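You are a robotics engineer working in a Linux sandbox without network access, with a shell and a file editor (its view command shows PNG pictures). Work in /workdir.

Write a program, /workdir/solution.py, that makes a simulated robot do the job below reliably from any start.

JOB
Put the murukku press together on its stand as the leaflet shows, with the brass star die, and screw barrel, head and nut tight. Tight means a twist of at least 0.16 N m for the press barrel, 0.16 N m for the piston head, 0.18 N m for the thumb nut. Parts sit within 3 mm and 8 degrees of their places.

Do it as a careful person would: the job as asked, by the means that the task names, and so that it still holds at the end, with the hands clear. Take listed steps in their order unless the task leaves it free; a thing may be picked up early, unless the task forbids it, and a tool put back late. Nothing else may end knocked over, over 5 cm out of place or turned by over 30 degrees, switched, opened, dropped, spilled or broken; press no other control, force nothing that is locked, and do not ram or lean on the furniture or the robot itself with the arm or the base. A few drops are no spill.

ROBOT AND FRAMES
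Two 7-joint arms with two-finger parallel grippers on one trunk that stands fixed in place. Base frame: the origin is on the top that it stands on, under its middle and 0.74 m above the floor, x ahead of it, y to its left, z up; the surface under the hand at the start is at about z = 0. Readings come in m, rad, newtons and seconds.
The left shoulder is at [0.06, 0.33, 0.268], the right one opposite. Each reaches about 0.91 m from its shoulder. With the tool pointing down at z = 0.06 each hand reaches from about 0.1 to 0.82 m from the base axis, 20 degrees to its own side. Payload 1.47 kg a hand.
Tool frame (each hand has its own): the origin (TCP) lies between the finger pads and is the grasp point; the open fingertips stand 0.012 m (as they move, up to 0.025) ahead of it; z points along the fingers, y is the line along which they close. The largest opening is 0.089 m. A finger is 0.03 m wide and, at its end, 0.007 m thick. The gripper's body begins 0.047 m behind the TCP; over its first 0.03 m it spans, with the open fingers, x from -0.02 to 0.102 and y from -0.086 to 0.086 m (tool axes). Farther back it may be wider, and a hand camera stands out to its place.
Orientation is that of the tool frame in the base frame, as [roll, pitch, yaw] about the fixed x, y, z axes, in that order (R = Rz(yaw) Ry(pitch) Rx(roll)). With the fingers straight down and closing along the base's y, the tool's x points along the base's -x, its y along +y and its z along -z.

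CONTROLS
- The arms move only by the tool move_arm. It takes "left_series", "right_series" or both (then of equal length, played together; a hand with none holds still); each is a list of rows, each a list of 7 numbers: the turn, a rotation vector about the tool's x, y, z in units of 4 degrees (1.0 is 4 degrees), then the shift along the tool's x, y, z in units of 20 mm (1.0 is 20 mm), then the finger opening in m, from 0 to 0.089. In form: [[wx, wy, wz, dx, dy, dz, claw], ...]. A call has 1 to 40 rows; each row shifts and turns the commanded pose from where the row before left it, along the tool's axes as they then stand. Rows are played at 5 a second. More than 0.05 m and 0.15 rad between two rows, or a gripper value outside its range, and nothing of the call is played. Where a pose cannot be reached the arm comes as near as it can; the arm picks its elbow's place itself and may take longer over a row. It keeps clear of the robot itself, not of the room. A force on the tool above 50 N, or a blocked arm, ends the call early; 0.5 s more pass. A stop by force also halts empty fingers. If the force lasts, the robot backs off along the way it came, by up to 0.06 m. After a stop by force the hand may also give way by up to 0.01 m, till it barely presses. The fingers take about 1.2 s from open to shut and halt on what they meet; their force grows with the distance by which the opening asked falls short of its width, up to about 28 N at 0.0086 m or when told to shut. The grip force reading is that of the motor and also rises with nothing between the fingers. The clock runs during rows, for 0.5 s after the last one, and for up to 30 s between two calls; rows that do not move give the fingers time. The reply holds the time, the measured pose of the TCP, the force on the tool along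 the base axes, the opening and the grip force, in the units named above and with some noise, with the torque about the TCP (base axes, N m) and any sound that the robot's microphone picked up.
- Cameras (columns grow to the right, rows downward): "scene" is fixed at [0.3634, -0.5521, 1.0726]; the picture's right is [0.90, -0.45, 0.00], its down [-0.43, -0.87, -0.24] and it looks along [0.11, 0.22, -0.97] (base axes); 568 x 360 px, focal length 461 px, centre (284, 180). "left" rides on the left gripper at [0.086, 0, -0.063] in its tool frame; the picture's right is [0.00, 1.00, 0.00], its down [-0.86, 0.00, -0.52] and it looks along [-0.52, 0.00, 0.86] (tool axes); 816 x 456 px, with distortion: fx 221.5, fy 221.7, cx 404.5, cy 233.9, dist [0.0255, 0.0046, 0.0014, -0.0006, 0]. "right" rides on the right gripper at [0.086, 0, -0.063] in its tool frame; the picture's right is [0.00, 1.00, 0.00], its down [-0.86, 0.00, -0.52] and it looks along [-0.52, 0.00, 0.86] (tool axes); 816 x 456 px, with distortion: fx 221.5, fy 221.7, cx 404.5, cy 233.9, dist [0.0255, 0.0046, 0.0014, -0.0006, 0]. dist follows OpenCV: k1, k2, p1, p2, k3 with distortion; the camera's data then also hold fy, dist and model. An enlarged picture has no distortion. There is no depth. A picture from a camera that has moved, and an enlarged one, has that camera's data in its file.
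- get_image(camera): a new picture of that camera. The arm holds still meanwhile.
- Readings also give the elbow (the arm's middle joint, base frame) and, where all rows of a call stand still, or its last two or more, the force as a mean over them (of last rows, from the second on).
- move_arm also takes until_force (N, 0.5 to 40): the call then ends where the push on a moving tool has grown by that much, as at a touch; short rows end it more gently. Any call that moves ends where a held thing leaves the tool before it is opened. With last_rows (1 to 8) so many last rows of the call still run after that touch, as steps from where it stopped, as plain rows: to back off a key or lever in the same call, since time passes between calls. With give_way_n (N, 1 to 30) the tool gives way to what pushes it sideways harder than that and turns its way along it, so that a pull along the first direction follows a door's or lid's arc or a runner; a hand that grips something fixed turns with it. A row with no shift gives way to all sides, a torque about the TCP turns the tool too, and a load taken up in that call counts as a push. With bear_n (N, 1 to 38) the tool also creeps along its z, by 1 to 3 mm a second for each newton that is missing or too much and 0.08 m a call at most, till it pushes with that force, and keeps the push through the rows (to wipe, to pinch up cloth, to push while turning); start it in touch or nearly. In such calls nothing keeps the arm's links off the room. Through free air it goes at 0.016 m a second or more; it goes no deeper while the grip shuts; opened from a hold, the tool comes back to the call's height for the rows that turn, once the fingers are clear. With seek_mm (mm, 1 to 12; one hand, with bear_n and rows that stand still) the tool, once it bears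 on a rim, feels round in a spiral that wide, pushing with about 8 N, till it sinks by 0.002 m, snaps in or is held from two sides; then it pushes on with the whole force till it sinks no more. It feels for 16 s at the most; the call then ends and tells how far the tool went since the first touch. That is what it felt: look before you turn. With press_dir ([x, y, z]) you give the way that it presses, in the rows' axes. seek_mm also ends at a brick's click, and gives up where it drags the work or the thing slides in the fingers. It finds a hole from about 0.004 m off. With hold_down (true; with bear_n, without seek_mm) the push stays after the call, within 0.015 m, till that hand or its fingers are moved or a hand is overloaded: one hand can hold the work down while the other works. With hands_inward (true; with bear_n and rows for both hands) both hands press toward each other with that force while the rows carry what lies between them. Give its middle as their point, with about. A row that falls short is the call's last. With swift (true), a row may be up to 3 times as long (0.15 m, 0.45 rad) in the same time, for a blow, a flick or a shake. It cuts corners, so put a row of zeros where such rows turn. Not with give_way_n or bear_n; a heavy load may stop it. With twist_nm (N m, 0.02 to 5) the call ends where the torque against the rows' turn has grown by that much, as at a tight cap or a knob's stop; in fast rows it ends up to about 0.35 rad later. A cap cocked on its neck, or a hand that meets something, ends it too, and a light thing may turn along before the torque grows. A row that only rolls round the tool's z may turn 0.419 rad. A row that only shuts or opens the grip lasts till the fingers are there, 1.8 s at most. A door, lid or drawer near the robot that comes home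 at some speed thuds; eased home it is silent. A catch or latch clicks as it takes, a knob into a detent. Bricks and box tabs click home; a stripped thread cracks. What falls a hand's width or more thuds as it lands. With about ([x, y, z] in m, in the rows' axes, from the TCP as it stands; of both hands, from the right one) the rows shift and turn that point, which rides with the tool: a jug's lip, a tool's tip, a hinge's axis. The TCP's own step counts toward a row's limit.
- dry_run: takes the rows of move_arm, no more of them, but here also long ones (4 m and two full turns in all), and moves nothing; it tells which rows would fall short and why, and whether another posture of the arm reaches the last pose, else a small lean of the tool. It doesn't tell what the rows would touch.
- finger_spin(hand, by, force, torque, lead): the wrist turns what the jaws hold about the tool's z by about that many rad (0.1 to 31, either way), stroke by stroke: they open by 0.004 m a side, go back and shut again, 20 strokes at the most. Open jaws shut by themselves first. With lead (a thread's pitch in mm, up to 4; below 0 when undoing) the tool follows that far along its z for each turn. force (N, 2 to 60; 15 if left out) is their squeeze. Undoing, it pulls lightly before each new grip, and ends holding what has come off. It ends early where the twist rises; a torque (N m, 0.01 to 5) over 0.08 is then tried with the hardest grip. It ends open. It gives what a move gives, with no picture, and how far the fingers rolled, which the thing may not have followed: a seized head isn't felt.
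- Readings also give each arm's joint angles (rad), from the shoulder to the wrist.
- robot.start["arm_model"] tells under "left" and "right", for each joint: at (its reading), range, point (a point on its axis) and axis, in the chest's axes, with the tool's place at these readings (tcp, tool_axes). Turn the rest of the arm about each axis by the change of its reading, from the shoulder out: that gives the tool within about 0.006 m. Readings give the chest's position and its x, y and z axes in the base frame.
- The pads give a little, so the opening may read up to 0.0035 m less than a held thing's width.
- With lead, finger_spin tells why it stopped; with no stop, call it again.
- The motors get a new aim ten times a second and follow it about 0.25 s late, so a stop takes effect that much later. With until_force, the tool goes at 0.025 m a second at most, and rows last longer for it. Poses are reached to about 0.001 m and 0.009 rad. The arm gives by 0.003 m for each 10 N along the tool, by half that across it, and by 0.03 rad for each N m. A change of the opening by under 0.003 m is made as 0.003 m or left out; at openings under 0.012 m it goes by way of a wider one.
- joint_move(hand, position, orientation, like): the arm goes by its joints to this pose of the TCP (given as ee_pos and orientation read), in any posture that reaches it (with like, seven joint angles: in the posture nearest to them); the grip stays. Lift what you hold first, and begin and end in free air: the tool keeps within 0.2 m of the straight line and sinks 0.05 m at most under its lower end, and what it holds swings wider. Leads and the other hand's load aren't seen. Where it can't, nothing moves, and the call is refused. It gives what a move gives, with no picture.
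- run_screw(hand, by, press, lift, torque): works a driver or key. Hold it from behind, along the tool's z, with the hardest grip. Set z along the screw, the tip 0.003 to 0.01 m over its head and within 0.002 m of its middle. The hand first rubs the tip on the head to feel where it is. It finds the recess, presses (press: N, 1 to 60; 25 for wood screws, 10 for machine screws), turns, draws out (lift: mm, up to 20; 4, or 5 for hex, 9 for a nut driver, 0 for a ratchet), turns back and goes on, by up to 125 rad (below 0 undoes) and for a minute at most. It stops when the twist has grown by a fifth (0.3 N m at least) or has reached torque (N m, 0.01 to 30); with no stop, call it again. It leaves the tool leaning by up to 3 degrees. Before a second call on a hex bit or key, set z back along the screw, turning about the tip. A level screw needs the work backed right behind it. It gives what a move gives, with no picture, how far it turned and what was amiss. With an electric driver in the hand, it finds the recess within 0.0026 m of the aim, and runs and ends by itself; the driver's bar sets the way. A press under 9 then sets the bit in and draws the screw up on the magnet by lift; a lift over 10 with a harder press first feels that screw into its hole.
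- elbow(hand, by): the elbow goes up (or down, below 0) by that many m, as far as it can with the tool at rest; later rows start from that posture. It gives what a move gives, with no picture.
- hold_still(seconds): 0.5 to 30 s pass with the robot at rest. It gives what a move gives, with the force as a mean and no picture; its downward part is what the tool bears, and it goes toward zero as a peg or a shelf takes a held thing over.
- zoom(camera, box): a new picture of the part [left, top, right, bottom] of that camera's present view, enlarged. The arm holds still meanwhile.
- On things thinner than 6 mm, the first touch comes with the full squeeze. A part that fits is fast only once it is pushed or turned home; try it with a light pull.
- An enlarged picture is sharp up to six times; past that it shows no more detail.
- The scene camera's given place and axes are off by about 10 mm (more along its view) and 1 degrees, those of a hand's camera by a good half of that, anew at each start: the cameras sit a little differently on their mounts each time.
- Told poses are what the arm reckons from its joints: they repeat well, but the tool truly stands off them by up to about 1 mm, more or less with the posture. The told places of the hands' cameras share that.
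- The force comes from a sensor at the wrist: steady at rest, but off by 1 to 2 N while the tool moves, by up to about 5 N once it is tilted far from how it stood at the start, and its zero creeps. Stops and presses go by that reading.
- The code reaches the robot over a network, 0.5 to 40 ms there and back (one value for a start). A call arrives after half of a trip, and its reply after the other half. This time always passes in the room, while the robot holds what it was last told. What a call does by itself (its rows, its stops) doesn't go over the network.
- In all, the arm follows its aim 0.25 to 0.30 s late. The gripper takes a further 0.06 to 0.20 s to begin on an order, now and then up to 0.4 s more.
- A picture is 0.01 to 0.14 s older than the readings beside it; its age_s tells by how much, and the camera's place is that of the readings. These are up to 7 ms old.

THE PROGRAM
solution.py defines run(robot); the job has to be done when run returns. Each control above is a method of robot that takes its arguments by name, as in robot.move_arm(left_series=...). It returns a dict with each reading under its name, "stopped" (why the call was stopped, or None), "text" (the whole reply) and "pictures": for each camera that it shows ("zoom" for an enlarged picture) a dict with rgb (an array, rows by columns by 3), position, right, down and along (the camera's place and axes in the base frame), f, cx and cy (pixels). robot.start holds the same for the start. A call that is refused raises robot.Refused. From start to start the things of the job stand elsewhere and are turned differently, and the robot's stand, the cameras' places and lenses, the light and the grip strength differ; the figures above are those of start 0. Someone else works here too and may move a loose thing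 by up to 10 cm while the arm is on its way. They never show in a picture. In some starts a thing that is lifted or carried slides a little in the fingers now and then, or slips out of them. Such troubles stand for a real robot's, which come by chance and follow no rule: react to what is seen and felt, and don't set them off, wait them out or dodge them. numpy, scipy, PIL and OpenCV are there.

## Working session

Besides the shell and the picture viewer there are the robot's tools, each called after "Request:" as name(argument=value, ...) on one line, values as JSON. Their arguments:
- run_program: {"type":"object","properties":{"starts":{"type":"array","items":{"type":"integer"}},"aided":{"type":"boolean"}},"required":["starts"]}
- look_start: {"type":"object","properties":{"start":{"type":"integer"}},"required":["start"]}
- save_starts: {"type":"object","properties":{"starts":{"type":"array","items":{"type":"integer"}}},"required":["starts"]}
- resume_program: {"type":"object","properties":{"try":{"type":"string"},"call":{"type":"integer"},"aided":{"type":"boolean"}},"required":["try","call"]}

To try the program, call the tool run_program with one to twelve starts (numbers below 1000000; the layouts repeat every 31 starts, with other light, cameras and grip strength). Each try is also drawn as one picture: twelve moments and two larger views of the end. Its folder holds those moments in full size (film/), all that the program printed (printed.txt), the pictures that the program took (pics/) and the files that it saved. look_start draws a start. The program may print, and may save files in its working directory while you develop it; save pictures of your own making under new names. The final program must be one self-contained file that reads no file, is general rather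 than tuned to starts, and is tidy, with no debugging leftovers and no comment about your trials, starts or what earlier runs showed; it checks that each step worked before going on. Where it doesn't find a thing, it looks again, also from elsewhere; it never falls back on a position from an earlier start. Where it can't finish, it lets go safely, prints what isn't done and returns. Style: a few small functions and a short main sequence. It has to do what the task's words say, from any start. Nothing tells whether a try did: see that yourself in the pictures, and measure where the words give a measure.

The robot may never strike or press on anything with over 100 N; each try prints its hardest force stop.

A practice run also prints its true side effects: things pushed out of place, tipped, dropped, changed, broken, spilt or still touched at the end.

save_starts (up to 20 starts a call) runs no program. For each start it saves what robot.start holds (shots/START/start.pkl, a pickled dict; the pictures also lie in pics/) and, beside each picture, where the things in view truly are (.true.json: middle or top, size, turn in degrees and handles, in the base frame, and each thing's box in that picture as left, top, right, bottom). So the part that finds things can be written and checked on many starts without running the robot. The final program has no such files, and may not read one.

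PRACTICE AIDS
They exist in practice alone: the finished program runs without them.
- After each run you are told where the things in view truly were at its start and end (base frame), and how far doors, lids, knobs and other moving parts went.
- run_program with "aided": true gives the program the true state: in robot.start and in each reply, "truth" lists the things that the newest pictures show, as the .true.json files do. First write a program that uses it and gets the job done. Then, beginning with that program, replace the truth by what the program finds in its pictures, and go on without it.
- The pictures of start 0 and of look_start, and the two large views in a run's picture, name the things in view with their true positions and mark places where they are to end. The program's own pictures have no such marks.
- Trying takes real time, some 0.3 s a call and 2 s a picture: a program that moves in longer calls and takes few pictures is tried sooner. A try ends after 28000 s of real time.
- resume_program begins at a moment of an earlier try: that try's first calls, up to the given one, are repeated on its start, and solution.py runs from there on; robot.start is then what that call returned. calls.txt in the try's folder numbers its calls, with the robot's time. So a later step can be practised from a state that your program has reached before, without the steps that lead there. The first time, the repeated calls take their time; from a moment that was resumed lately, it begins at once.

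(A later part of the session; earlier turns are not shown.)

```bash
cd /workdir; cat dev/src/h_look.py dev/src/i_grasp.py
```

```text
# ---------------------------------------------------------------- looking round

YAWS = np.radians(np.arange(0, 360, 15))
GOOD_MATCH = 0.5


def viewpoints(world, arm, place, height):
    """Poses from which an arm's camera sees a place, with their wrist angles, lines of sight and costs."""
    backs = np.repeat((0.0, 0.05, 0.1, 0.15, 0.22), len(YAWS))
    frames = np.array([from_above(place * (1, 1, 0) + height * Z - back * level(yaw), yaw)
                       for back, yaw in zip(backs, itertools.cycle(YAWS))])
    points, hand = world.obstacles(), gripper_boxes(OPEN)
    fine = [reached and world.clearance([frame], hand, points) > 0.02
            for frame, reached in zip(frames, world.reaches(arm, frames))]
    sights = (frames[fine] @ arm.mount)[:, :3, 3] - place
    wrists = arm.chain.solve(frames)[0][fine, 6]
    return frames[fine], wrists, sights / np.linalg.norm(sights, axis=1)[:, None], 4 * backs[fine]


def best_viewer(world, place, height):
    """The arm that sees a place best from two sides, preferring one that is at work and near the bench's middle."""
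    def cost(arm):
        _, _, sights, costs = viewpoints(world, arm, place, height)
        pairs = costs + costs[:, None] - 2 * np.minimum(np.linalg.norm(sights - sights[:, None], axis=2), 0.8)
        aside = np.linalg.norm((apply(world.leaflet.pose, -0.28 * Y) - arm.chain.shoulder)[:2]) > 0.62
        return pairs.min(initial=9.0) + 0.9 * aside + 0.15 * (arm.waiting)
    return min(world.arms, key=cost)


def look_round(world, arm, place, radius, heights):
    """Enlarged views of a place, one from each height, from sides as different as they can be."""
    views, earlier = [], []
    arm.claw = OPEN
    for height in heights:
        frames, wrists, sights, costs = viewpoints(world, arm, place, height)
        turning = np.abs(wrists - arm.joints[6])
        if earlier:
            costs = costs + 0.03 * turning - 2 * np.minimum(cKDTree(earlier).query(sights)[0], 0.8)
        elif len(costs):
            costs = costs + 0.1 * turning - 2 * np.minimum(np.linalg.norm(sights - sights[:, None], axis=2)
                                                          - costs / 2, 0.8).max(1)
        for index in np.argsort(costs)[:8]:
            if try_travel(world, arm, frames[index]):
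                views.append(arm.zoom(place, radius))
                earlier.append(sights[index])
                break
    return views


def neighbours(world, thing):
    """The things that may hide part of a thing, or pass for it."""
    return world.located(but=[thing] if "wood" in thing.colours else [thing, world.stack[0]])


def identify(world, thing, views, middle, half):
    """Looks for a thing in the pictures, within a square; notes its pose and tells whether it was found."""
    others, places = neighbours(world, thing), world.on_bench(grid(middle, half, thing.radius / 5))
    best = GOOD_MATCH
    for start in proposals(thing, views, places, others):
        frame, match = settle(thing, start, views, others)
        centre = apply(frame, thing.middle)
        match -= 0.15 * sum(np.linalg.norm(centre - place) < 0.015 for place in thing.missed_at)
        match -= 0.3 * ramp(np.linalg.norm(centre - middle), 0.45, 0.7)
        if match > best and sum(view.covers(centre) for view in views) > 1:
            thing.pose, best = frame, match
    return best > GOOD_MATCH


def calibrate(world, arm):
    """Learns how an arm's camera sits on its mount, unless that is known."""
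    if not arm.eye.calibrated:
        stand, low = world.stack[0], max(0.14, max(part.top for part in world.stack) + 0.06)
        views = look_round(world, arm, stand.centre, 0.1, low + np.array([0.1, 0, 0.08, 0]))
        frame = stand.pose
        if len(views) < 3 or fit_mounting(arm.eye, stand, views, world.located(but=[stand])) < 0.6:
            arm.eye.error, stand.pose = np.eye(4), frame
            raise Trouble(f"the {arm.side} camera has no clear view of the stand")
        arm.eye.calibrated = True


def stations(world):
    """Places that cover the bench: first the row along the leaflet, then the next one, then the rest."""
    rows = [(x, y, 0) for y in (-0.24, -0.5) for x in (-0.39, -0.13, 0.13, 0.39)]
    rest = [(x, y, 0) for y in (0, -0.24, -0.5) for x in (-0.62, 0.62)] + [(x, 0, 0) for x in (-0.36, 0.36)]
    return apply(world.leaflet.pose, rows + rest)


def view_station(world, place):
    return look_round(world, best_viewer(world, place, 0.27), place, 0.19, (0.27, 0.27))


def nearest_first(places, near):
    return places[np.argsort(np.linalg.norm(places - near, axis=1))]


def search(world, thing):
    """Looks for a thing where it was last missed, then all over the bench."""
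    places = stations(world)
    if thing.missed_at:
        places = [thing.missed_at[-1] * (1, 1, 0), *nearest_first(places, thing.missed_at[-1])]
    for place in places:
        if identify(world, thing, view_station(world, place), place, 0.22):
            return
    thing.missed_at = thing.missed_at[-1:]
    raise Trouble(f"the {thing.name} is nowhere in sight")


def close_views(world, arm, place, radius, top):
    calibrate(world, arm)
    return look_round(world, arm, place, radius + 0.025, [max(0.14, top + 0.07)] * 2)


def inspect(world, arm, thing):
    """Measures a thing's pose from close by; tells whether it is still about where it was."""
    views = close_views(world, arm, thing.centre, thing.radius, thing.top)
    if not views:
        return False
    frame, match = settle(thing, thing.pose, views, neighbours(world, thing))
    if match > 0.6:
        thing.pose = frame
    elif not identify(world, thing, views, thing.centre, 0.06):
        thing.lose()
    return thing.pose is not None


def spot_stand(world, views, middle, half):
    """Looks for the stand in the pictures and puts it, with what is on it, where it is seen."""
    stand = world.stack[0]
    frame, score = best_place(views, stand_marks(), spread(grid(middle, half, 0.02), [np.eye(3)]), 0.02, 0)
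    if score > 0.55:
        for part in world.stack[1:]:
            part.pose = shifted(part.pose, frame[:3, 3] - stand.pose[:3, 3])
        stand.pose = frame
    return score > 0.55


def fit_stack(world, views):
    """The place of the stand and that of the axis of the round parts on it, as the pictures show them, or None."""
    stand, parts = world.stack[0], [part for part in world.stack[1:] if part.name in ("ring", "barrel", "head")]
    frame, match = fit(stand, stand.pose, views, RESTING, others=world.located(but=[stand]))
    axis, axis_match = frame, match
    if parts:
        pieces = [(colour, np.maximum(corners + part.pose[2, 3] * Z, (-1, -1, stand.height)))
                  for part in parts for colour, corners in part.pieces]
        start = pose(world.axis + frame[:3, 3] - stand.pose[:3, 3])
        axis, axis_match = fit(Thing("press", pieces, spacing=1), start, views, RESTING, COARSE_TO_FINE[2:],
                               world.located(but=[stand, world.things["star die"], *parts]))
    return (frame[:3, 3], axis[:3, 3]) if min(match, axis_match) > 0.45 and gap(frame, axis) < 5 * MM else None


def gauge_stack(world, arm):
    """Measures where the press stands, as this arm sees it; searches for it if it has been moved."""
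    crank = world.things["crank"]
    for _ in range(2):
        top, around = max(part.top for part in world.stack), world.axis
        views = close_views(world, arm, around + top / 2 * Z, 0.055 + top / 4, top)
        if crank in world.stack:
            crank.pose = best_place(views, marks_of(crank, np.eye(4)), spread([crank.pose[:3, 3]], headings(10)), 0, 10)[0]
        if found := fit_stack(world, views):
            for part in world.stack:
                part.pose[:2, 3] = found[part is not world.stack[0]][:2]
            world.gauged_by = arm
            return
        places = [around, *nearest_first(stations(world), around)[:4]]
        if not any(spot_stand(world, view_station(world, place), place, 0.2) for place in places):
            break
    raise Trouble("the stand is not in clear sight")


def get_bearings(world, robot):
    """Finds the leaflet, and with it the bench and the walls, and draws both hands up and back."""
    scene = robot.start["pictures"]["scene"]
    views = [View(scene, Eye(scene))] + [View(arm.lens, arm.eye, arm.own_parts()) for arm in world.arms]
    for swivel in (0.8, 1.6, None):
        frame, score = find_leaflet(views)
        if score > 0.5:
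            world.place_leaflet(frame)
            for arm in world.arms:
                arm.go(pose(arm.posts[0][:3, 3], arm.aim[:3, :3]))
            return
        for arm in world.arms if swivel else ():
            arm.go(shifted(arm.aim, 0.03 * Z))
            arm.go(arm.aim @ pose(axes=turn(-math.copysign(swivel, arm.joints[6]) * Z)))
            views = views[-4:] + [arm.look()]
    raise Trouble("the leaflet is not in sight")


def map_table(world, views):
    """Finds the two boards, and the bare parts of the table."""
    middles = apply(world.leaflet.pose, [(-0.3, -0.24, 0), (0.3, -0.24, 0)])
    found = [[find_board(board, views, middle, world.located()) for middle in middles] for board in world.boards]
    crossed = found[0][1][1] + found[1][0][1] > found[0][0][1] + found[1][1][1] + 0.1
    world.boards[0].pose, world.boards[1].pose = found[0][int(crossed)][0], found[1][1 - crossed][0]
    places = grid(middles.mean(0), 0.7, 0.01)
    table = np.nan_to_num([view.shows("table", places) for view in views]).max(0) > 0.5
    side = round(len(places) ** 0.5)
    table = ndimage.binary_erosion(ndimage.binary_closing(table.reshape(side, side)), iterations=3)
    world.bare = world.on_bench(places[table.ravel()])


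def survey(world):
    """Maps the bench: the stand, the boards, the bare table and whatever parts are in sight."""
    middle, views = apply(world.leaflet.pose, -0.26 * Y), []
    for row in np.split(stations(world)[:8], 2):
        views += [view for place in row for view in view_station(world, place)]
        if spot_stand(world, views, middle, 0.5):
            break
    else:
        raise Trouble("the stand is not in sight")
    for arm in sorted(world.arms, key=lambda arm: arm.waiting):
        if any(view.eye is arm.eye for view in views):
            calibrate(world, arm)
    nearby = spread(grid(world.leaflet.pose[:3, 3], 0.03, 0.01), [world.leaflet.pose[:3, :3]])
    frame, score = best_place(views, leaflet_marks(), nearby, 0.01, 3)
    if score > 0.5:
        world.leaflet.pose = frame
    for thing in world.things.values():
        if thing.pose is None:
            identify(world, thing, views, middle, 0.7)
    map_table(world, views)


# ---------------------------------------------------------------- taking things up and setting them down

STANDOFF = 0.07


class Grasp:
    """A way to hold a thing: the tool's pose, the thing's pose in the tool frame, and the width at the pads."""

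    def __init__(self, tool, hold, width, cost):
        self.tool, self.hold, self.width, self.cost = tool, hold, width, cost
        self.opening = min(OPEN, width + 0.014)


def backed(frame, distance):
    return shifted(frame, -distance * frame[:3, 2])


def slant(tool):
    """The angle between the fingers and straight down."""
    return math.acos(np.clip(-tool[2, 2], -1, 1))


def best_first(options, costs, extra):
    """The options in the order of their costs plus an extra cost that takes long to reckon; None rules one out."""
    heap = [(cost, index, False) for index, cost in enumerate(costs)]
    heapq.heapify(heap)
    while heap:
        cost, index, complete = heapq.heappop(heap)
        if complete:
            yield cost, options[index]
        elif (more := extra(options[index])) is not None:
            heapq.heappush(heap, (cost + more, index, True))


def unlike(options, tool_of, count):
    """The first few of the options whose tool poses differ well from those before them."""
    earlier = []
    for _, option in options:
        steps = [change(tool, tool_of(option)) for tool in earlier]
        if all(np.linalg.norm(step[:3]) > 0.04 or np.linalg.norm(step[3:]) > 0.33 for step in steps):
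            earlier.append(tool_of(option))
            yield option
            if len(earlier) == count:
                return


def all_grasps(thing, direct):
    """Grasps across the thing's waists. A direct one can put it onto the press as it is."""
    waists, pitches = thing.waists, range(-180, 180, 10)
    if direct:
        waists, pitches = waists[:1], range(-30, 31, 5) if thing.thin else [0]
    for frame, (x, z, width, depth), yaw, pitch in itertools.product(thing.like_poses(), waists, YAWS, pitches):
        axes = turn(yaw * Z) @ turn(math.radians(pitch) * Y) @ DOWN
        up = frame[2, :3] @ axes
        if up[2] > -0.45 or direct and tilt_of(frame) > 6:
            continue
        for deep, aside in itertools.product((1.0, 0.7), (0.0, 0.008) if abs(up[0]) > 0.1 else (0.0,)):
            tool = pose((x, 0, z) + axes @ (math.copysign(aside, up[0]), 0, deep * depth - finger_tip(width)), axes)
            cost = slant(frame @ tool) ** 2 + slant(tool) ** 2 + 3 * up[1] ** 2 + (1 - deep) + 15 * aside
            yield Grasp(frame @ tool, inverse(tool), width, cost)


def fits_round(thing, grasp):
    """Whether the hand touches the thing with its pads alone."""
    return box_distance(apply(grasp.hold, thing.skin), gripper_boxes(grasp.width + 1.5 * MM)) > 0.4 * MM


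def room_at(world, tool, grasp, points):
    """The hand's clearance as it comes to this pose or leaves it."""
    way = [backed(tool, distance) for distance in (0, 0.02, 0.045, STANDOFF)]
    return min(world.clearance(way, gripper_boxes(grasp.opening), points),
               world.clearance(way[:1], gripper_boxes(grasp.width), points))


def reachable(world, arm, tools, ease=0.0):
    return world.reaches(arm, tools, ease) & world.reaches(arm, [backed(tool, STANDOFF) for tool in tools], ease)


def stances(thing, grasp):
    """The tool's poses that set a thing on the table at the origin, each with the thing's lean; upright first."""
    tool = inverse(grasp.hold)
    hand = np.vstack(gripper_corners(grasp.width))
    for lean in np.radians((0, 15, -15, 30, -30, 90, -90, 100, -100) if thing.height < 0.05 else [0]):
        axes = turn(lean * tool[:3, 1])
        stance = pose(-(thing.corners @ axes[2]).min() * Z, axes) @ tool
        if slant(stance) < 1.2 and apply(stance, hand)[:, 2].min() > (0.8 * MM if not thing.thin else -0.02):
            yield abs(lean), stance


def grasps_for(world, arm, thing, direct):
    """The grasps that an arm can take, with their costs, the best first."""
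    points = world.obstacles(but=[thing])
    points = points[np.linalg.norm(points - thing.centre, axis=1) < 0.42]
    grasps = list(all_grasps(thing, direct))
    if grasps:
        grasps = list(itertools.compress(grasps, reachable(world, arm, [grasp.tool for grasp in grasps])))

    def extra(grasp):
        lean = 0.0 if direct else next(stances(thing, grasp), [None])[0]
        if lean is not None and fits_round(thing, grasp):
            room = room_at(world, grasp.tool, grasp, points)
            outward = grasp.tool[:3, 0] @ unit(grasp.tool[:3, 3] - arm.chain.shoulder)
            if room > MM:
                return 3 * lean + 0.4 * ramp(-room, -6 * MM, 0) + 0.05 * (1 - outward)
        return None
    return best_first(grasps, [grasp.cost for grasp in grasps], extra)


def last_look(world, arm, thing):
    """Makes sure, just before the fingers go down, that a thing is where it was measured."""
    view = arm.zoom(thing.centre, thing.radius + 0.025)
    frame, match = fit(thing, thing.pose, [view], RESTING, others=neighbours(world, thing))
    if match < 0.4 or np.linalg.norm(apply(frame, thing.middle) - thing.centre) > 3.5 * MM:
        raise Trouble(f"the {thing.name} has been moved")


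def pick(world, arm, thing, direct):
    """Takes a thing up; tells whether the arm could get at it."""
    for grasp in unlike(grasps_for(world, arm, thing, direct), lambda grasp: grasp.tool, 8):
        arm.claw, lifted = grasp.opening, shifted(grasp.tool, 0.04 * Z)
        if try_travel(world, arm, backed(grasp.tool, STANDOFF), [grasp.tool, lifted]):
            break
    else:
        return False
    last_look(world, arm, thing)
    arm.go(backed(grasp.tool, 0.04))
    if arm.feel(grasp.tool, 6, 3 * MM) or not arm.shut_on(grasp.width):
        arm.grip(grasp.opening)
        arm.go(backed(arm.aim, STANDOFF), stride=0.015)
        raise Trouble(f"the fingers have missed the {thing.name}")
    arm.load, arm.grasp = thing, grasp
    arm.go(lifted, stride=0.01)
    return True


def look_in_hand(world, arm):
    """Checks how the load sits in the fingers, and notes it if it has slid."""
    thing, grasp = arm.load, arm.grasp
    thing.pose = arm.pose @ grasp.hold
    views, others = [arm.zoom(thing.centre, thing.radius + 0.015)], neighbours(world, thing)
    best, best_match = None, 0.4
    for angle in (0, 0.3, -0.3, 0.6, -0.6):
        pads = pose((0, 0, finger_tip(grasp.width) - 0.006))
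        start = arm.pose @ pads @ pose(axes=turn(angle * Y)) @ inverse(pads) @ grasp.hold
        frame, match = fit(thing, start, views, GRIPPED, others=others, axes=arm.pose[:3, :3])
        if match > best_match:
            best, best_match = frame, match + 0.05
        if best_match > 0.8:
            break
    if best is not None and (np.linalg.norm(apply(best, thing.middle) - thing.centre) > 1.5 * MM
                             or np.linalg.norm(change(thing.pose, best)[3:]) > 0.045):
        grasp.hold = inverse(arm.pose) @ best
    return best is not None


def let_go(arm):
    thing, arm.load = arm.load, None
    thing.pose = arm.pose @ arm.grasp.hold
    arm.grip(arm.grasp.opening)
    arm.go(backed(arm.aim, STANDOFF), stride=0.015)


def free_spots(world, thing):
    """Bare places with room round them, and their costs: best within easy reach of an arm that works at the stand."""
    room = cKDTree(world.obstacles(but=[thing])[:, :2]).query(world.bare[:, :2])[0]
    spread_out = np.linalg.norm(thing.corners[:, :2], axis=1).max()
    costs = (np.linalg.norm(world.bare - thing.centre, axis=1) + np.linalg.norm(world.bare - world.axis, axis=1)
             + 8 * np.maximum(0.11 - room, 0))
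    reach = [np.linalg.norm((world.bare - arm.chain.shoulder)[:, :2], axis=1) for arm in builders(world)]
    costs += 15 * np.maximum(np.abs(np.array(reach) - 0.45) - 0.15, 0).min(0)
    chosen = []
    for index in np.argsort(costs):
        apart = all(np.linalg.norm(world.bare[index] - spot) > 0.05 for spot, _ in chosen)
        if apart and room[index] > spread_out + 0.02 and len(chosen) < 20:
            chosen.append((world.bare[index], costs[index]))
    return chosen


def put_down(world, arm):
    """Sets the load on a bare spot, as upright as the grip allows."""
    thing, grasp, points = arm.load, arm.grasp, world.obstacles(but=[arm.load])
    ends = [(pose(spot, turn(yaw * Z)) @ stance, cost + 3 * lean, index)
            for index, (lean, stance) in enumerate(itertools.islice(stances(thing, grasp), 2))
            for spot, cost in free_spots(world, thing) for yaw in YAWS[::2]]
    ends = list(itertools.compress(ends, reachable(world, arm, [end[0] for end in ends]))) if ends else []

    def extra(end):
        room = room_at(world, shifted(end[0], 0.012 * Z), grasp, points)
        turning = np.linalg.norm(change(arm.aim, end[0])[3:])
        return 0.1 * turning + ramp(-room, -0.012, 0) if room > 6 * MM else None
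    for tool, *_ in unlike(best_first(ends, [end[1] for end in ends], extra), lambda end: end[0], 12):
        if try_travel(world, arm, shifted(tool, 0.04 * Z), [tool, backed(tool, STANDOFF)]):
            break
    else:
        raise Trouble(f"no room to put the {thing.name} down")
    frame = tool @ grasp.hold
    look_in_hand(world, arm)
    tool = frame @ inverse(grasp.hold)
    arm.go(shifted(tool, 0.015 * Z), stride=0.01)
    arm.feel(shifted(tool, -0.012 * Z))
    let_go(arm)
```

```bash
cd /workdir; cat dev/src/j_build.py dev/src/k_main.py; cat dev/x5.py dev/spy.py dev/lg.sh dev/sm.sh
```

```text
# ---------------------------------------------------------------- working at the press

PALM = 0.0446
HOPS = [np.zeros(3), *circle(1.3 * MM, count=6), *circle(2.6 * MM, count=10)]

# The height of each part's foot: where it meets the press if it is off the axis, where it first rests, and at home.
HEIGHTS = {"ring": (0.022, 0.017, 0.017), "star die": (0.040, 0.0365, 0.020), "barrel": (0.033, 0.029, 0.0226),
           "head": (0.1176, 0.042, 0.035), "crank": (0.166, 0.151, 0.142), "washer": (0.166, 0.156, 0.154),
           "nut": (0.166, 0.163, 0.157)}


def sweep(world, arm, tool, opening, rise, ignoring=()):
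    """The longest clockwise run of poses that a hand can take round the press, at this pose and above it."""
    axis = pose(world.axis)
    frames = [axis @ pose(axes=turn(-yaw * Z)) @ inverse(axis) @ tool for yaw in YAWS]
    points = world.obstacles(but=[arm.load, world.stack[0], *ignoring])
    out = np.linalg.norm((points - world.axis)[:, :2], axis=1)
    points, hand = points[(out > 0.032) & (out < 0.35)], gripper_boxes(opening)
    fine = world.reaches(arm, frames) & world.reaches(arm, [shifted(frame, rise * Z) for frame in frames])
    fine = [ok and world.clearance([frame], hand, points) > 6 * MM for frame, ok in zip(frames, fine)]
    runs = [list(run) for ok, run in itertools.groupby(range(2 * len(fine)), lambda i: fine[i % len(fine)]) if ok]
    return [frames[index % len(frames)] for index in max(runs, key=len, default=[])[:len(frames) - 3]]


def builders(world):
    """The arms that can work over the stand from above; failing that, the nearer one."""
    tool = from_above(world.axis + 0.07 * Z, 0)
    able = [arm for arm in world.arms if len(sweep(world, arm, tool, 0.05, 0.19, world.located())) > 8]
    return able or [min(world.arms, key=lambda arm: np.linalg.norm(arm.chain.shoulder - world.axis))]


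def middle_first(frames):
    return [frames[index] for index in sorted(range(len(frames)), key=lambda i: abs(i - len(frames) / 2 + 0.5))]


def go_over_press(world, arm, tools, rise):
    """Goes to a pose this far above the first of the tool poses that can be reached; returns that one."""
    for tool in unlike(enumerate(tools), lambda tool: tool, 8):
        if try_travel(world, arm, shifted(tool, rise * Z), [tool]):
            return tool
    raise NoRoom(f"the {arm.side} hand cannot get over the press")


def choose_plan(world, thing, failed):
    """The arm to take a thing with, and whether that can put it straight onto the press."""
    for direct, arms in ((True, builders(world)), (False, world.arms)):
        costs = {arm: next(grasps_for(world, arm, thing, direct), [math.inf])[0] for arm in arms
                 if (arm, direct) not in failed}
        for arm in costs:
            costs[arm] += 4 * max(np.linalg.norm((place - arm.chain.shoulder)[:2]) - 0.58 for place in
                                  (thing.centre, world.axis if direct else thing.centre, arm.chain.shoulder + 0.58 * X))
        if min(costs.values(), default=math.inf) < math.inf:
            return min(costs, key=costs.get), direct
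    return None, False


def fetch(world, thing):
    """Gets a part into a hand that can put it onto the press; first sets it upright or nearer, if need be."""
    failed, seen_by = set(), None
    for _ in range(14):
        if thing.pose is None:
            search(world, thing)
        arm, direct = choose_plan(world, thing, failed)
        if arm is None and seen_by:
            break
        arm = arm or best_viewer(world, thing.centre, 0.14)
        if direct and world.gauged_by is not arm:
            gauge_stack(world, arm)
        if seen_by is not arm:
            seen_by = arm if inspect(world, arm, thing) else None
            if seen_by is None and thing.pose is not None:
                failed.add((arm, direct))
        elif not pick(world, arm, thing, direct):
            failed.add((arm, direct))
        elif direct:
            return arm
        else:
            put_down(world, arm)
            failed, seen_by = set(), None
    raise Trouble(f"the {thing.name} is out of reach")


def check_press(world, arm):
    """Makes sure, just before a part goes down, that the press is where it was measured."""
    thing = arm.load
    thing.pose = arm.pose @ arm.grasp.hold
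    stand = world.stack[0]
    frame, match = fit(stand, stand.pose, [arm.zoom(stand.centre, 0.085)], RESTING, others=world.located(but=[stand]))
    if match < 0.35 or gap(frame, stand.pose) > 3.5 * MM:
        world.gauged_by = None
        raise Trouble("the stand has been moved")


def carry_to_press(world, thing, order=middle_first):
    """Fetches a part and holds it upright just over the press; gives the arm and the part's pose at first rest."""
    arm, (rim, rest, _) = fetch(world, thing), HEIGHTS[thing.name]
    rise = rim - rest + 0.025
    tools = sweep(world, arm, pose(world.axis + rest * Z) @ inverse(arm.grasp.hold), arm.grasp.opening, rise)
    frame = go_over_press(world, arm, order(tools), rise) @ arm.grasp.hold
    check_press(world, arm)
    if not look_in_hand(world, arm):
        raise Trouble(f"the {thing.name} sits askew in the fingers")
    arm.go(shifted(frame, (rim - rest + 0.005) * Z) @ inverse(arm.grasp.hold), stride=0.01)
    return arm, frame


def foot_height(arm):
    return (arm.pose @ arm.grasp.hold)[2, 3]


def seat(arm, frame):
    """Lowers the load to its first rest, hopping round that place for as long as it stands on a rim."""
    rim, rest, home = HEIGHTS[arm.load.name]
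    tool = frame @ inverse(arm.grasp.hold)
    for hop in HOPS:
        arm.go(shifted(tool, hop + (arm.aim[2, 3] - tool[2, 3]) * Z))
        arm.feel(shifted(tool, hop + (max(home, rest - 0.01) - rest - 0.004) * Z))
        if not arm.holds(arm.grasp.width):
            raise Trouble(f"the {arm.load.name} has slipped")
        if foot_height(arm) < rest + min(3 * MM, (rim - rest) / 2):
            return
        arm.go(shifted(arm.aim, 4 * MM * Z))
    arm.go(shifted(tool, (rim - rest + 0.025) * Z), stride=0.01)
    raise Trouble(f"the {arm.load.name} does not go into its place")


def leave_on_press(world, arm):
    thing = arm.load
    let_go(arm)
    thing.pose = pose(world.axis + HEIGHTS[thing.name][2] * Z, turn(bearing(thing.pose[:3, 0]) * Z))
    world.stack.append(thing)


def mount(world, thing):
    """Puts a part onto the press and lets go of it."""
    arm, frame = carry_to_press(world, thing)
    seat(arm, frame)
    leave_on_press(world, arm)


def feel_top(world, expected):
    """The height at which the shut fingertips touch the press on its axis."""
    arm = world.gauged_by
    arm.claw, tip = SHUT, finger_tip(SHUT)
    tools = sweep(world, arm, from_above(world.axis + (expected + tip) * Z, 0), SHUT, 0.03)
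    tool = go_over_press(world, arm, sorted(tools, key=arm.off), 0.03)
    arm.go(shifted(tool, 0.017 * Z))
    arm.feel(shifted(tool, -0.008 * Z), 3)
    height = arm.pose[2, 3] - tip
    arm.go(shifted(tool, 0.04 * Z), stride=0.02)
    return height


def drop_die(world, die):
    """Lets the die fall into the ring from the ring's rim, and feels whether it lies flat in there."""
    if die not in world.stack:
        arm, frame = carry_to_press(world, die)
        arm.feel(shifted(frame, -0.006 * Z) @ inverse(arm.grasp.hold), 3)
        leave_on_press(world, arm)
    above = feel_top(world, die.top) - die.top
    if above < -3 * MM:
        world.stack.remove(die)
        die.lose()
    if abs(above) > 3 * MM:
        raise Trouble("the die does not lie in the ring")


def key_crank(world, crank):
    """Sets the crank on the square and turns it, bearing lightly, till it drops home."""
    def knob_away(tools):
        arm = world.gauged_by
        helper = unit((world.other(arm).chain.shoulder - world.axis) * (1, 1, 0))
        return sorted(tools[:-7] or tools[:1], key=lambda tool: (tool @ arm.grasp.hold)[:3, 0] @ turn(0.8 * Z) @ helper)
    arm, frame = carry_to_press(world, crank, knob_away)
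    seat(arm, frame)
    for angle in (1.75, -1.75, 1.75):
        if foot_height(arm) > HEIGHTS["crank"][2] + 3 * MM:
            arm.roll(angle, 0.05, wait=3, bear_n=4, twist_nm=0.06)
            arm.roll(0, wait=10, bear_n=6)
    if foot_height(arm) > HEIGHTS["crank"][2] + 3 * MM:
        arm.go(shifted(arm.aim, 0.04 * Z), stride=0.01)
        raise Trouble("the crank does not drop onto the square")
    leave_on_press(world, arm)


# ---------------------------------------------------------------- screwing

PITCHES = {"barrel": 2 * MM, "head": 2 * MM, "nut": MM}


def come_to_turn(world, height, opening, rise):
    """Brings the hand over the press, wound back for a stroke; gives the arm, its pose lower down, and the stroke."""
    arm, step = world.gauged_by, YAWS[1]
    arm.claw = opening
    tools = sweep(world, arm, from_above(world.axis + height * Z, 0), opening, rise)
    start = go_over_press(world, arm, middle_first(tools), rise)
    here = next(index for index, tool in enumerate(tools) if tool is start)
    back, ahead = (next((count for count in range(len(way), 0, -2) if arm.can_go([start] + way[:count])), 0)
                   for way in (tools[:here][::-1], tools[here + 1:]))
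    if back + ahead < 2:
        raise NoRoom(f"the {arm.side} hand has no room to turn")
    arm.roll(-back * step, wait=1)
    return arm, tools[here - back], (back + ahead) * step


def wind_back(arm, start, opening):
    """Opens the fingers and rolls them back to the pose at which a stroke starts."""
    arm.grip(opening)
    angle = (bearing(start[:3, 0]) - bearing(arm.aim[:3, 0]) + 0.1) % (2 * math.pi) - 0.1
    arm.go(start @ pose(axes=turn(angle * Z)))
    arm.roll(-angle, wait=1)


def run_down(world, thing):
    """Turns a part down its thread, stroke by stroke, till it bottoms."""
    (_, rest, home), (_, waist, width, depth) = HEIGHTS[thing.name], thing.waists[0]
    pitch, opening = PITCHES[thing.name], width + 0.012
    arm, start, stroke = come_to_turn(world, rest + waist - depth + finger_tip(width), opening, 0.04)
    if arm.feel(start, 6, 3 * MM):
        raise Trouble(f"the fingers do not get round the {thing.name}")
    turned, stops = 0.0, 0
    while stops < 2 and turned < (rest - home) / pitch + 3:
        if not arm.shut_on(width):
            raise Trouble(f"the {thing.name} is not on the press")
        before = bearing(arm.pose[:3, 0])
        stopped = arm.roll(stroke, 0.16, wait=3, bear_n=4, twist_nm=0.08)
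        angle = (before - bearing(arm.pose[:3, 0]) + 0.1) % (2 * math.pi) - 0.1
        turned, stops = turned + angle / (2 * math.pi), stops + 1 if stopped else 0
        wind_back(arm, shifted(start, -min(turned * pitch, rest - home) * Z), opening)
    arm.go(shifted(arm.aim, 0.04 * Z), stride=0.02)


def twist_home(arm, start, stroke, opening, angle, twist, **options):
    """Turns on, by this angle at the most, till the twist is met; tells whether it was."""
    for _ in range(math.ceil(angle / min(stroke, 1.5))):
        arm.grip(SHUT)
        if options:
            arm.roll(0, wait=10, **options)
        met = arm.roll(min(stroke, 1.5), 0.04, wait=2, twist_nm=twist, **options)
        wind_back(arm, start, opening)
        if met:
            return True
    return False


def tighten_under_palm(world, thing):
    """Tightens a part while the palm bears on it, so that the ring cannot turn on the stand."""
    opening = thing.waists[0][2] + 0.008
    arm, start, stroke = come_to_turn(world, thing.top - PALM, opening, 0.08)
    arm.feel(shifted(start, 0.012 * Z), 6, 3 * MM)
    arm.feel(shifted(start, -0.005 * Z), 3)
    above, start = arm.pose[2, 3] - start[2, 3], shifted(start, (arm.pose[2, 3] - start[2, 3] + MM) * Z)
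    tight = abs(above) < 3 * MM and any(twist_home(arm, start, stroke, opening, 2.5, 0.24, bear_n=push) for push in (14, 22))
    arm.go(shifted(arm.aim, 0.08 * Z), stride=0.02)
    return tight


def screw_tight(world, thing):
    if world.gauged_by is None:
        gauge_stack(world, builders(world)[0])
    run_down(world, thing)
    if not (tighten_nut if thing.name == "nut" else tighten_under_palm)(world, thing):
        raise Trouble(f"the {thing.name} does not come tight")


def blocking_poses(world, helper):
    """Poses in which shut fingers stand in the path of the crank's knob, each with the knob's way to them."""
    builder, knob, options = world.other(helper), bearing(world.things["crank"].pose[:3, 0]), []
    for yaw, pitch in itertools.product(YAWS, np.radians((-80, -65, -50, 65, 80))):
        axes = turn(yaw * Z) @ turn(pitch * Y) @ DOWN
        out = -unit(axes[:, 2] * (1, 1, 0))
        tool = pose(world.axis + 0.053 * out + 0.165 * Z - finger_tip(SHUT) * axes[:, 2], axes)
        way = (knob - bearing(out)) % math.tau
        crowding = 1 + out @ unit((builder.chain.shoulder - world.axis) * (1, 1, 0))
        options.append((tool, way, 0.08 * way + 0.5 * crowding + abs(abs(pitch) - 1.2) + 0.3 * (pitch > 0)))
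    options = list(itertools.compress(options, reachable(world, helper, [option[0] for option in options])))
    points, hand = world.obstacles(), gripper_boxes(SHUT)

    def extra(option):
        return 0 if world.clearance([backed(option[0], back) for back in (0, 0.03, STANDOFF)], hand, points) > 0.01 else None
    return unlike(best_first(options, [option[2] for option in options], extra), lambda option: option[0], 8)


def stop_steadying(world, helper):
    helper.steadying = False
    make_way(world, helper, helper.aim)
    helper.go(backed(helper.aim, STANDOFF), stride=0.015)


def tighten_nut(world, nut):
    """Tightens the nut while the other hand blocks the crank, so that the press cannot turn along."""
    if abs(feel_top(world, nut.top) - nut.top) > 2.5 * MM:
        return False
    (_, waist, width, depth), helper = nut.waists[0], world.other(world.gauged_by)
    height, opening = nut.pose[2, 3] + waist - depth + finger_tip(width), width + 0.012
    gauge_stack(world, world.gauged_by)
    for tool, way, _ in blocking_poses(world, helper):
        helper.claw = SHUT
        if try_travel(world, helper, backed(tool, STANDOFF), [tool]):
            helper.steadying = True
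            try:
                if helper.feel(tool, 3, 3 * MM):
                    continue
                arm, start, stroke = come_to_turn(world, height, opening, 0.04)
                tight = not arm.feel(start, 6, 3 * MM) and any(
                    twist_home(arm, start, stroke, opening, way + 1.5, twist) for twist in (0.25, 0.21))
                arm.go(shifted(arm.aim, 0.04 * Z), stride=0.02)
                return tight
            except NoRoom:
                continue
            finally:
                stop_steadying(world, helper)
    return False


# ---------------------------------------------------------------- the job

STEPS = [(mount, "ring", "ring in the stand"), (drop_die, "star die", "star die in the ring"),
         (mount, "barrel", "barrel in the ring"), (screw_tight, "barrel", "barrel tight"),
         (mount, "head", "head on the barrel"), (screw_tight, "head", "head tight"),
         (key_crank, "crank", "crank on the square"), (mount, "washer", "washer on the stud"),
         (mount, "nut", "nut on the stud"), (screw_tight, "nut", "nut tight")]


def recover(world):
    """Leaves both hands empty and in free air: what is still held is put down, what is gone is noted as lost."""
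    for arm in world.arms:
        arm.aim = arm.pose
        if arm.load:
            arm.grip(SHUT)
            arm.load.pose = arm.pose @ arm.grasp.hold
            if arm.width > 3 * MM:
                put_down(world, arm)
            else:
                arm.load.lose()
                arm.load = None
        if not arm.waiting:
            arm.grip(min(OPEN, arm.width + 0.012) if arm.claw == SHUT else arm.claw)
            arm.move(backed(arm.aim, 0.05), stride=0.015)


def persist(world, action, *arguments, tries=6):
    """Tries an action several times; tells whether it has worked."""
    for _ in range(tries):
        try:
            action(world, *arguments)
            return True
        except Trouble as trouble:
            print(f"Setback: {trouble}.")
            if action is not recover and not persist(world, recover, tries=3):
                break
    return False


def withdraw(world):
    for arm in world.arms:
        make_way(world, arm, arm.aim)


def run(robot):
    world, steps = World(robot), list(STEPS)
    if persist(world, get_bearings, robot, tries=2) and persist(world, survey, tries=3):
        while steps and persist(world, steps[0][0], world.things[steps[0][1]]):
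            steps.pop(0)
        persist(world, withdraw, tries=2)
    print("Not done: " + ", ".join(step[2] for step in steps) if steps else "The press is put together and tight.")

import copy as _copy, os as _os, traceback as _tb
RESUME = None
def _truth(thing):
    t = TRUTH.get(NAMES.get(thing.name, ''))
    return 'true %s tilt %s yaw %s' % (t['centre'], t['tilt'], t['yaw']) if t else ''
def _after(name, show):
    f = globals()[name]
    def w(*a, **k):
        r = f(*a, **k); log('  =', name, show(r, *a)); return r
    globals()[name] = w
def _where(thing): return 'lost' if thing.pose is None else '%s tilt %.1f' % (thing.centre, tilt_of(thing.pose))
_after('identify', lambda r, w, t, *a: '%s %s %s %s' % (t.name, r, _where(t), _truth(t)))
_after('inspect', lambda r, w, a, t: '%s %s %s %s' % (t.name, r, _where(t), _truth(t)))
_after('gauge_stack', lambda r, w, a: '%s stand %s %s | %s' % (w.axis, w.stack[0].pose[:2, 3], _truth(w.stack[0]), _truth(w.stack[-1])))
_after('choose_plan', lambda r, w, t, f: '%s %s %s' % (t.name, r[0] and r[0].side, r[1]))
_after('look_in_hand', lambda r, w, a: '%s %s slid %s %s %s' % (a.load.name, r, change(a.load.pose, a.pose @ a.grasp.hold), apply(a.pose @ a.grasp.hold, a.load.middle), _truth(a.load)))
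_after('feel_top', lambda r, w, e: '%.4f expected %.4f' % (r, e))
_after('foot_height', lambda r, a: '%.4f' % r)
_after('fit_mounting', lambda r, e, *a: '%.2f %s' % (r, change(np.eye(4), e.error)))
_fit = fit
def fit(thing, start, views, *a, **k):
    r = _fit(thing, start, views, *a, **k)
    import sys
    who = sys._getframe(1).f_code.co_name
    if who in ('last_look', 'look_in_hand', 'check_press', 'fit_stack'): log('    fit', who, thing.name, '%.2f' % r[1], change(start, r[0]))
    return r
tagged('survey', 'calibrate', 'inspect', 'search', 'gauge_stack', 'pick', 'put_down', 'look_in_hand', 'check_press', 'last_look', 'seat', 'feel_top', 'run_down', 'tighten_under_palm', 'tighten_nut', 'stop_steadying', 'recover', 'withdraw')
def _state(world):
    return dict(things={n: (t.pose, t.missed_at) for n, t in world.things.items()}, stack=[t.name for t in world.stack], gauged=world.gauged_by and world.gauged_by.side,
                boards=[b.pose for b in world.boards], leaflet=world.leaflet.pose, walls=world.walls, bare=world.bare, truth=TRUTH,
                arms=[dict(aim=a.aim, claw=a.claw, posts=a.posts, eye=vars(a.eye)) for a in world.arms])
def _restore(world, s):
    for n, (p, m) in s['things'].items(): world.things[n].pose, world.things[n].missed_at = p, m
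    world.stack = [world.things[n] for n in s['stack']]; world.gauged_by = next((a for a in world.arms if a.side == s['gauged']), None)
    for b, p in zip(world.boards, s['boards']): b.pose = p
    world.leaflet.pose, world.walls, world.bare = s['leaflet'], s['walls'], s['bare']; TRUTH.update(s['truth'])
    for a, d in zip(world.arms, s['arms']): a.aim, a.claw, a.posts = d['aim'], d['claw'], d['posts']; vars(a.eye).update(d['eye'])
_persist, _run, CK = persist, run, {}
def persist(world, action, *a, **k):
    robot = world.arms[0].robot
    if action.__name__ != 'wrapper' and a and isinstance(a[0], Thing):
        step = [i for i, s in enumerate(STEPS) if s[0] is action and s[1] == a[0].name][0]
        log('==== STEP', step, STEPS[step][2], 'call', robot.n, 'real %.0f cpu %.0f' % (_time.time() - T0, _time.process_time()))
        CK[step] = (robot.n, _copy.deepcopy(_state(world))); _pickle.dump(CK, open('ck.pkl', 'wb'))
    return _persist(world, action, *a, **k)
def run(robot):
    global T0
    T0 = _time.time(); robot = Spy(robot)
    try:
        if not RESUME:
            _pickle.dump({k: v for k, v in robot.start.items()}, open('start.pkl', 'wb')); _run(robot)
        else:
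            d, first, last = RESUME; robot.n, s = _pickle.load(open(d + '/ck.pkl', 'rb'))[first]
            robot.start = _pickle.load(open(d + '/start.pkl', 'rb')); _pickle.dump(robot.start, open('start.pkl', 'wb'))
            world = World(robot); r = robot.hold_still(seconds=0.5)
            for a in world.arms: a.read(r)
            _restore(world, s)
            for action, name, _ in STEPS[first:last]:
                if not persist(world, action, world.things[name]): print('FAILED', name); break
            else:
                if last >= len(STEPS): persist(world, withdraw, tries=2)
    except Exception:
        log(_tb.format_exc()); builtins.print(_tb.format_exc()[-600:])
    log('END real %.0f cpu %.0f' % (_time.time() - T0, _time.process_time()))


# ---- development harness
import builtins, time as _time, pickle as _pickle
np.set_printoptions(precision=4, suppress=True, linewidth=200)
_log = open('log.txt', 'w')
def log(*a):
    builtins.print(*a, file=_log); _log.flush()
def print(*a):
    log('PRINT', *a); builtins.print(*a)
NAMES = {'stand':'press stand','ring':'die ring','star die':'star die','barrel':'press barrel','head':'piston head','crank':'crank','washer':'washer','nut':'thumb nut','steel die':'sev die','copper die':'ribbon die','leaflet':'murukku press leaflet'}
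TRUTH = {}
class Spy:
    def __init__(s, robot):
        s._r, s.start, s.Refused, s.n = robot, robot.start, robot.Refused, 0
        s.pics = 0; s.last = 'right'
        for t in robot.start.get('truth', []): TRUTH[t['name']] = t
    def __getattr__(s, name):
        def call(**k):
            t0 = _time.time(); s.n += 1
            try: r = getattr(s._r, name)(**k)
            except s._r.Refused as e:
                log('  #%d %s REFUSED %s' % (s.n, name, e)); raise
            for t in r.get('truth', []): TRUTH[t['name']] = t
            side = k.get('hand') or k.get('camera') or ('left' if 'left_series' in k else 'right' if 'right_series' in k else None)
            opts = {a.replace('left_series', 'n').replace('right_series', 'n'): (len(b) if 'series' in a else np.round(b, 4).tolist() if isinstance(b, (float, list)) else b) for a, b in k.items() if a not in ('hand', 'camera')}
            extra = [l for l in r['text'].split('\n') if l and not l.startswith(('left_', 'right_', 'chest', 'time', 'truth'))]
            if name in ('zoom', 'get_image'):
                s.pics += 1; log('  #%d %s %s pic%d' % (s.n, name, side, s.pics))
            elif name == 'dry_run':
                if 'would fall short' in r['text']: log('  #%d dry %s %.300s' % (s.n, side, r['text'].replace('\n', ' ')))
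            else:
                side = side or getattr(s, 'last', 'right'); s.last = side
                o = r[side + '_orientation']; R = Rotation.from_euler('xyz', o).as_matrix()
                log('  #%d %s %s %s t=%.0f p=%s tilt=%.1f yaw=%.0f f=%s tq=%s w=%.4f g=%.0f q=%s %s' % (s.n, name[:6], side[0], opts, r['time'], np.array(r[side + '_ee_pos']), np.degrees(np.arccos(min(1, -R[2, 2]))), np.degrees(np.arctan2(-R[1, 1] * 0 - R[0, 1], R[1, 1])), np.round(r[side + '_ft_force'], 1), np.round(r[side + '_torque'], 2), r[side + '_gripper_width'], r[side + '_gripper_force'], np.round(r[side + '_joint angles'], 1), ' | '.join(e for e in extra if 'joints allow' not in e).replace('the force on the tool changed by as much as was asked','FORCE')[:700]))
            return r
        return call
def tell(*names):
    for n in names:
        t = TRUTH.get(NAMES.get(n, n))
        if t: log('   TRUTH', n, t['centre'], 'yaw', t['yaw'], 'tilt', t['tilt'], t['foot_top_z'], {k: v for k, v in t.items() if k not in ('name', 'centre', 'yaw', 'tilt', 'foot_top_z', 'size', 'box')} or '')

SHOTS = []; TAG = ['']
def _wrap(name):
    plain = getattr(Arm, name)
    def call(self, *a):
        view = plain(self, *a)
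        SHOTS.append(dict(n=self.robot.n, kind='zoom' if name == 'zoom' else self.side, side=self.side, tag=TAG[0], pose=self.pose, width=self.width, args=a, error=self.eye.error,
                          load=self.load and self.load.name, hold=self.grasp and self.grasp.hold, truth={k: dict(v) for k, v in TRUTH.items()}))
        _pickle.dump(SHOTS, open('shots.pkl', 'wb'))
        return view
    setattr(Arm, name, call)
_wrap('zoom'); _wrap('look')
def tagged(*names):
    for name in names:
        def wrapper(*a, _f=globals()[name], _n=name, **k):
            old = TAG[0]; TAG[0] = ' '.join([_n] + [x.name for x in a if isinstance(x, Thing)]); log('>', TAG[0], *[x.side for x in a if isinstance(x, Arm)])
            try: return _f(*a, **k)
            except Trouble as e: log('< TROUBLE in', TAG[0], ':', e); raise
            finally: TAG[0] = old
        globals()[name] = wrapper
#!/bin/bash
# usage: lg.sh run [from-pattern] [to-pattern] [width] ; full call lines
sed -n "/${2:-.}/,/${3:-^END}/p" /workdir/runs/$1*/log.txt | sed 's/ q=\[[^]]*\]//; s/; the commanded pose.*//; s/move_a /mv /; s/  */ /g; s/{.n.: /{/; s/stopped in row \([0-9]*\) ([a-z]* hand):/row\1/; s/ tilt=0.[0-9]//; s/\[ /[/g' | tr -d "'" | grep -v -e ' zoom ' -e ' get_image ' | cut -c1-${4:-220}
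#!/bin/bash
# usage: sm.sh run [from] [to] [width]; summary lines only
/workdir/dev/lg.sh "$1" "$2" "$3" ${4:-170} | grep -v -e '^ #' -e '^> '
```

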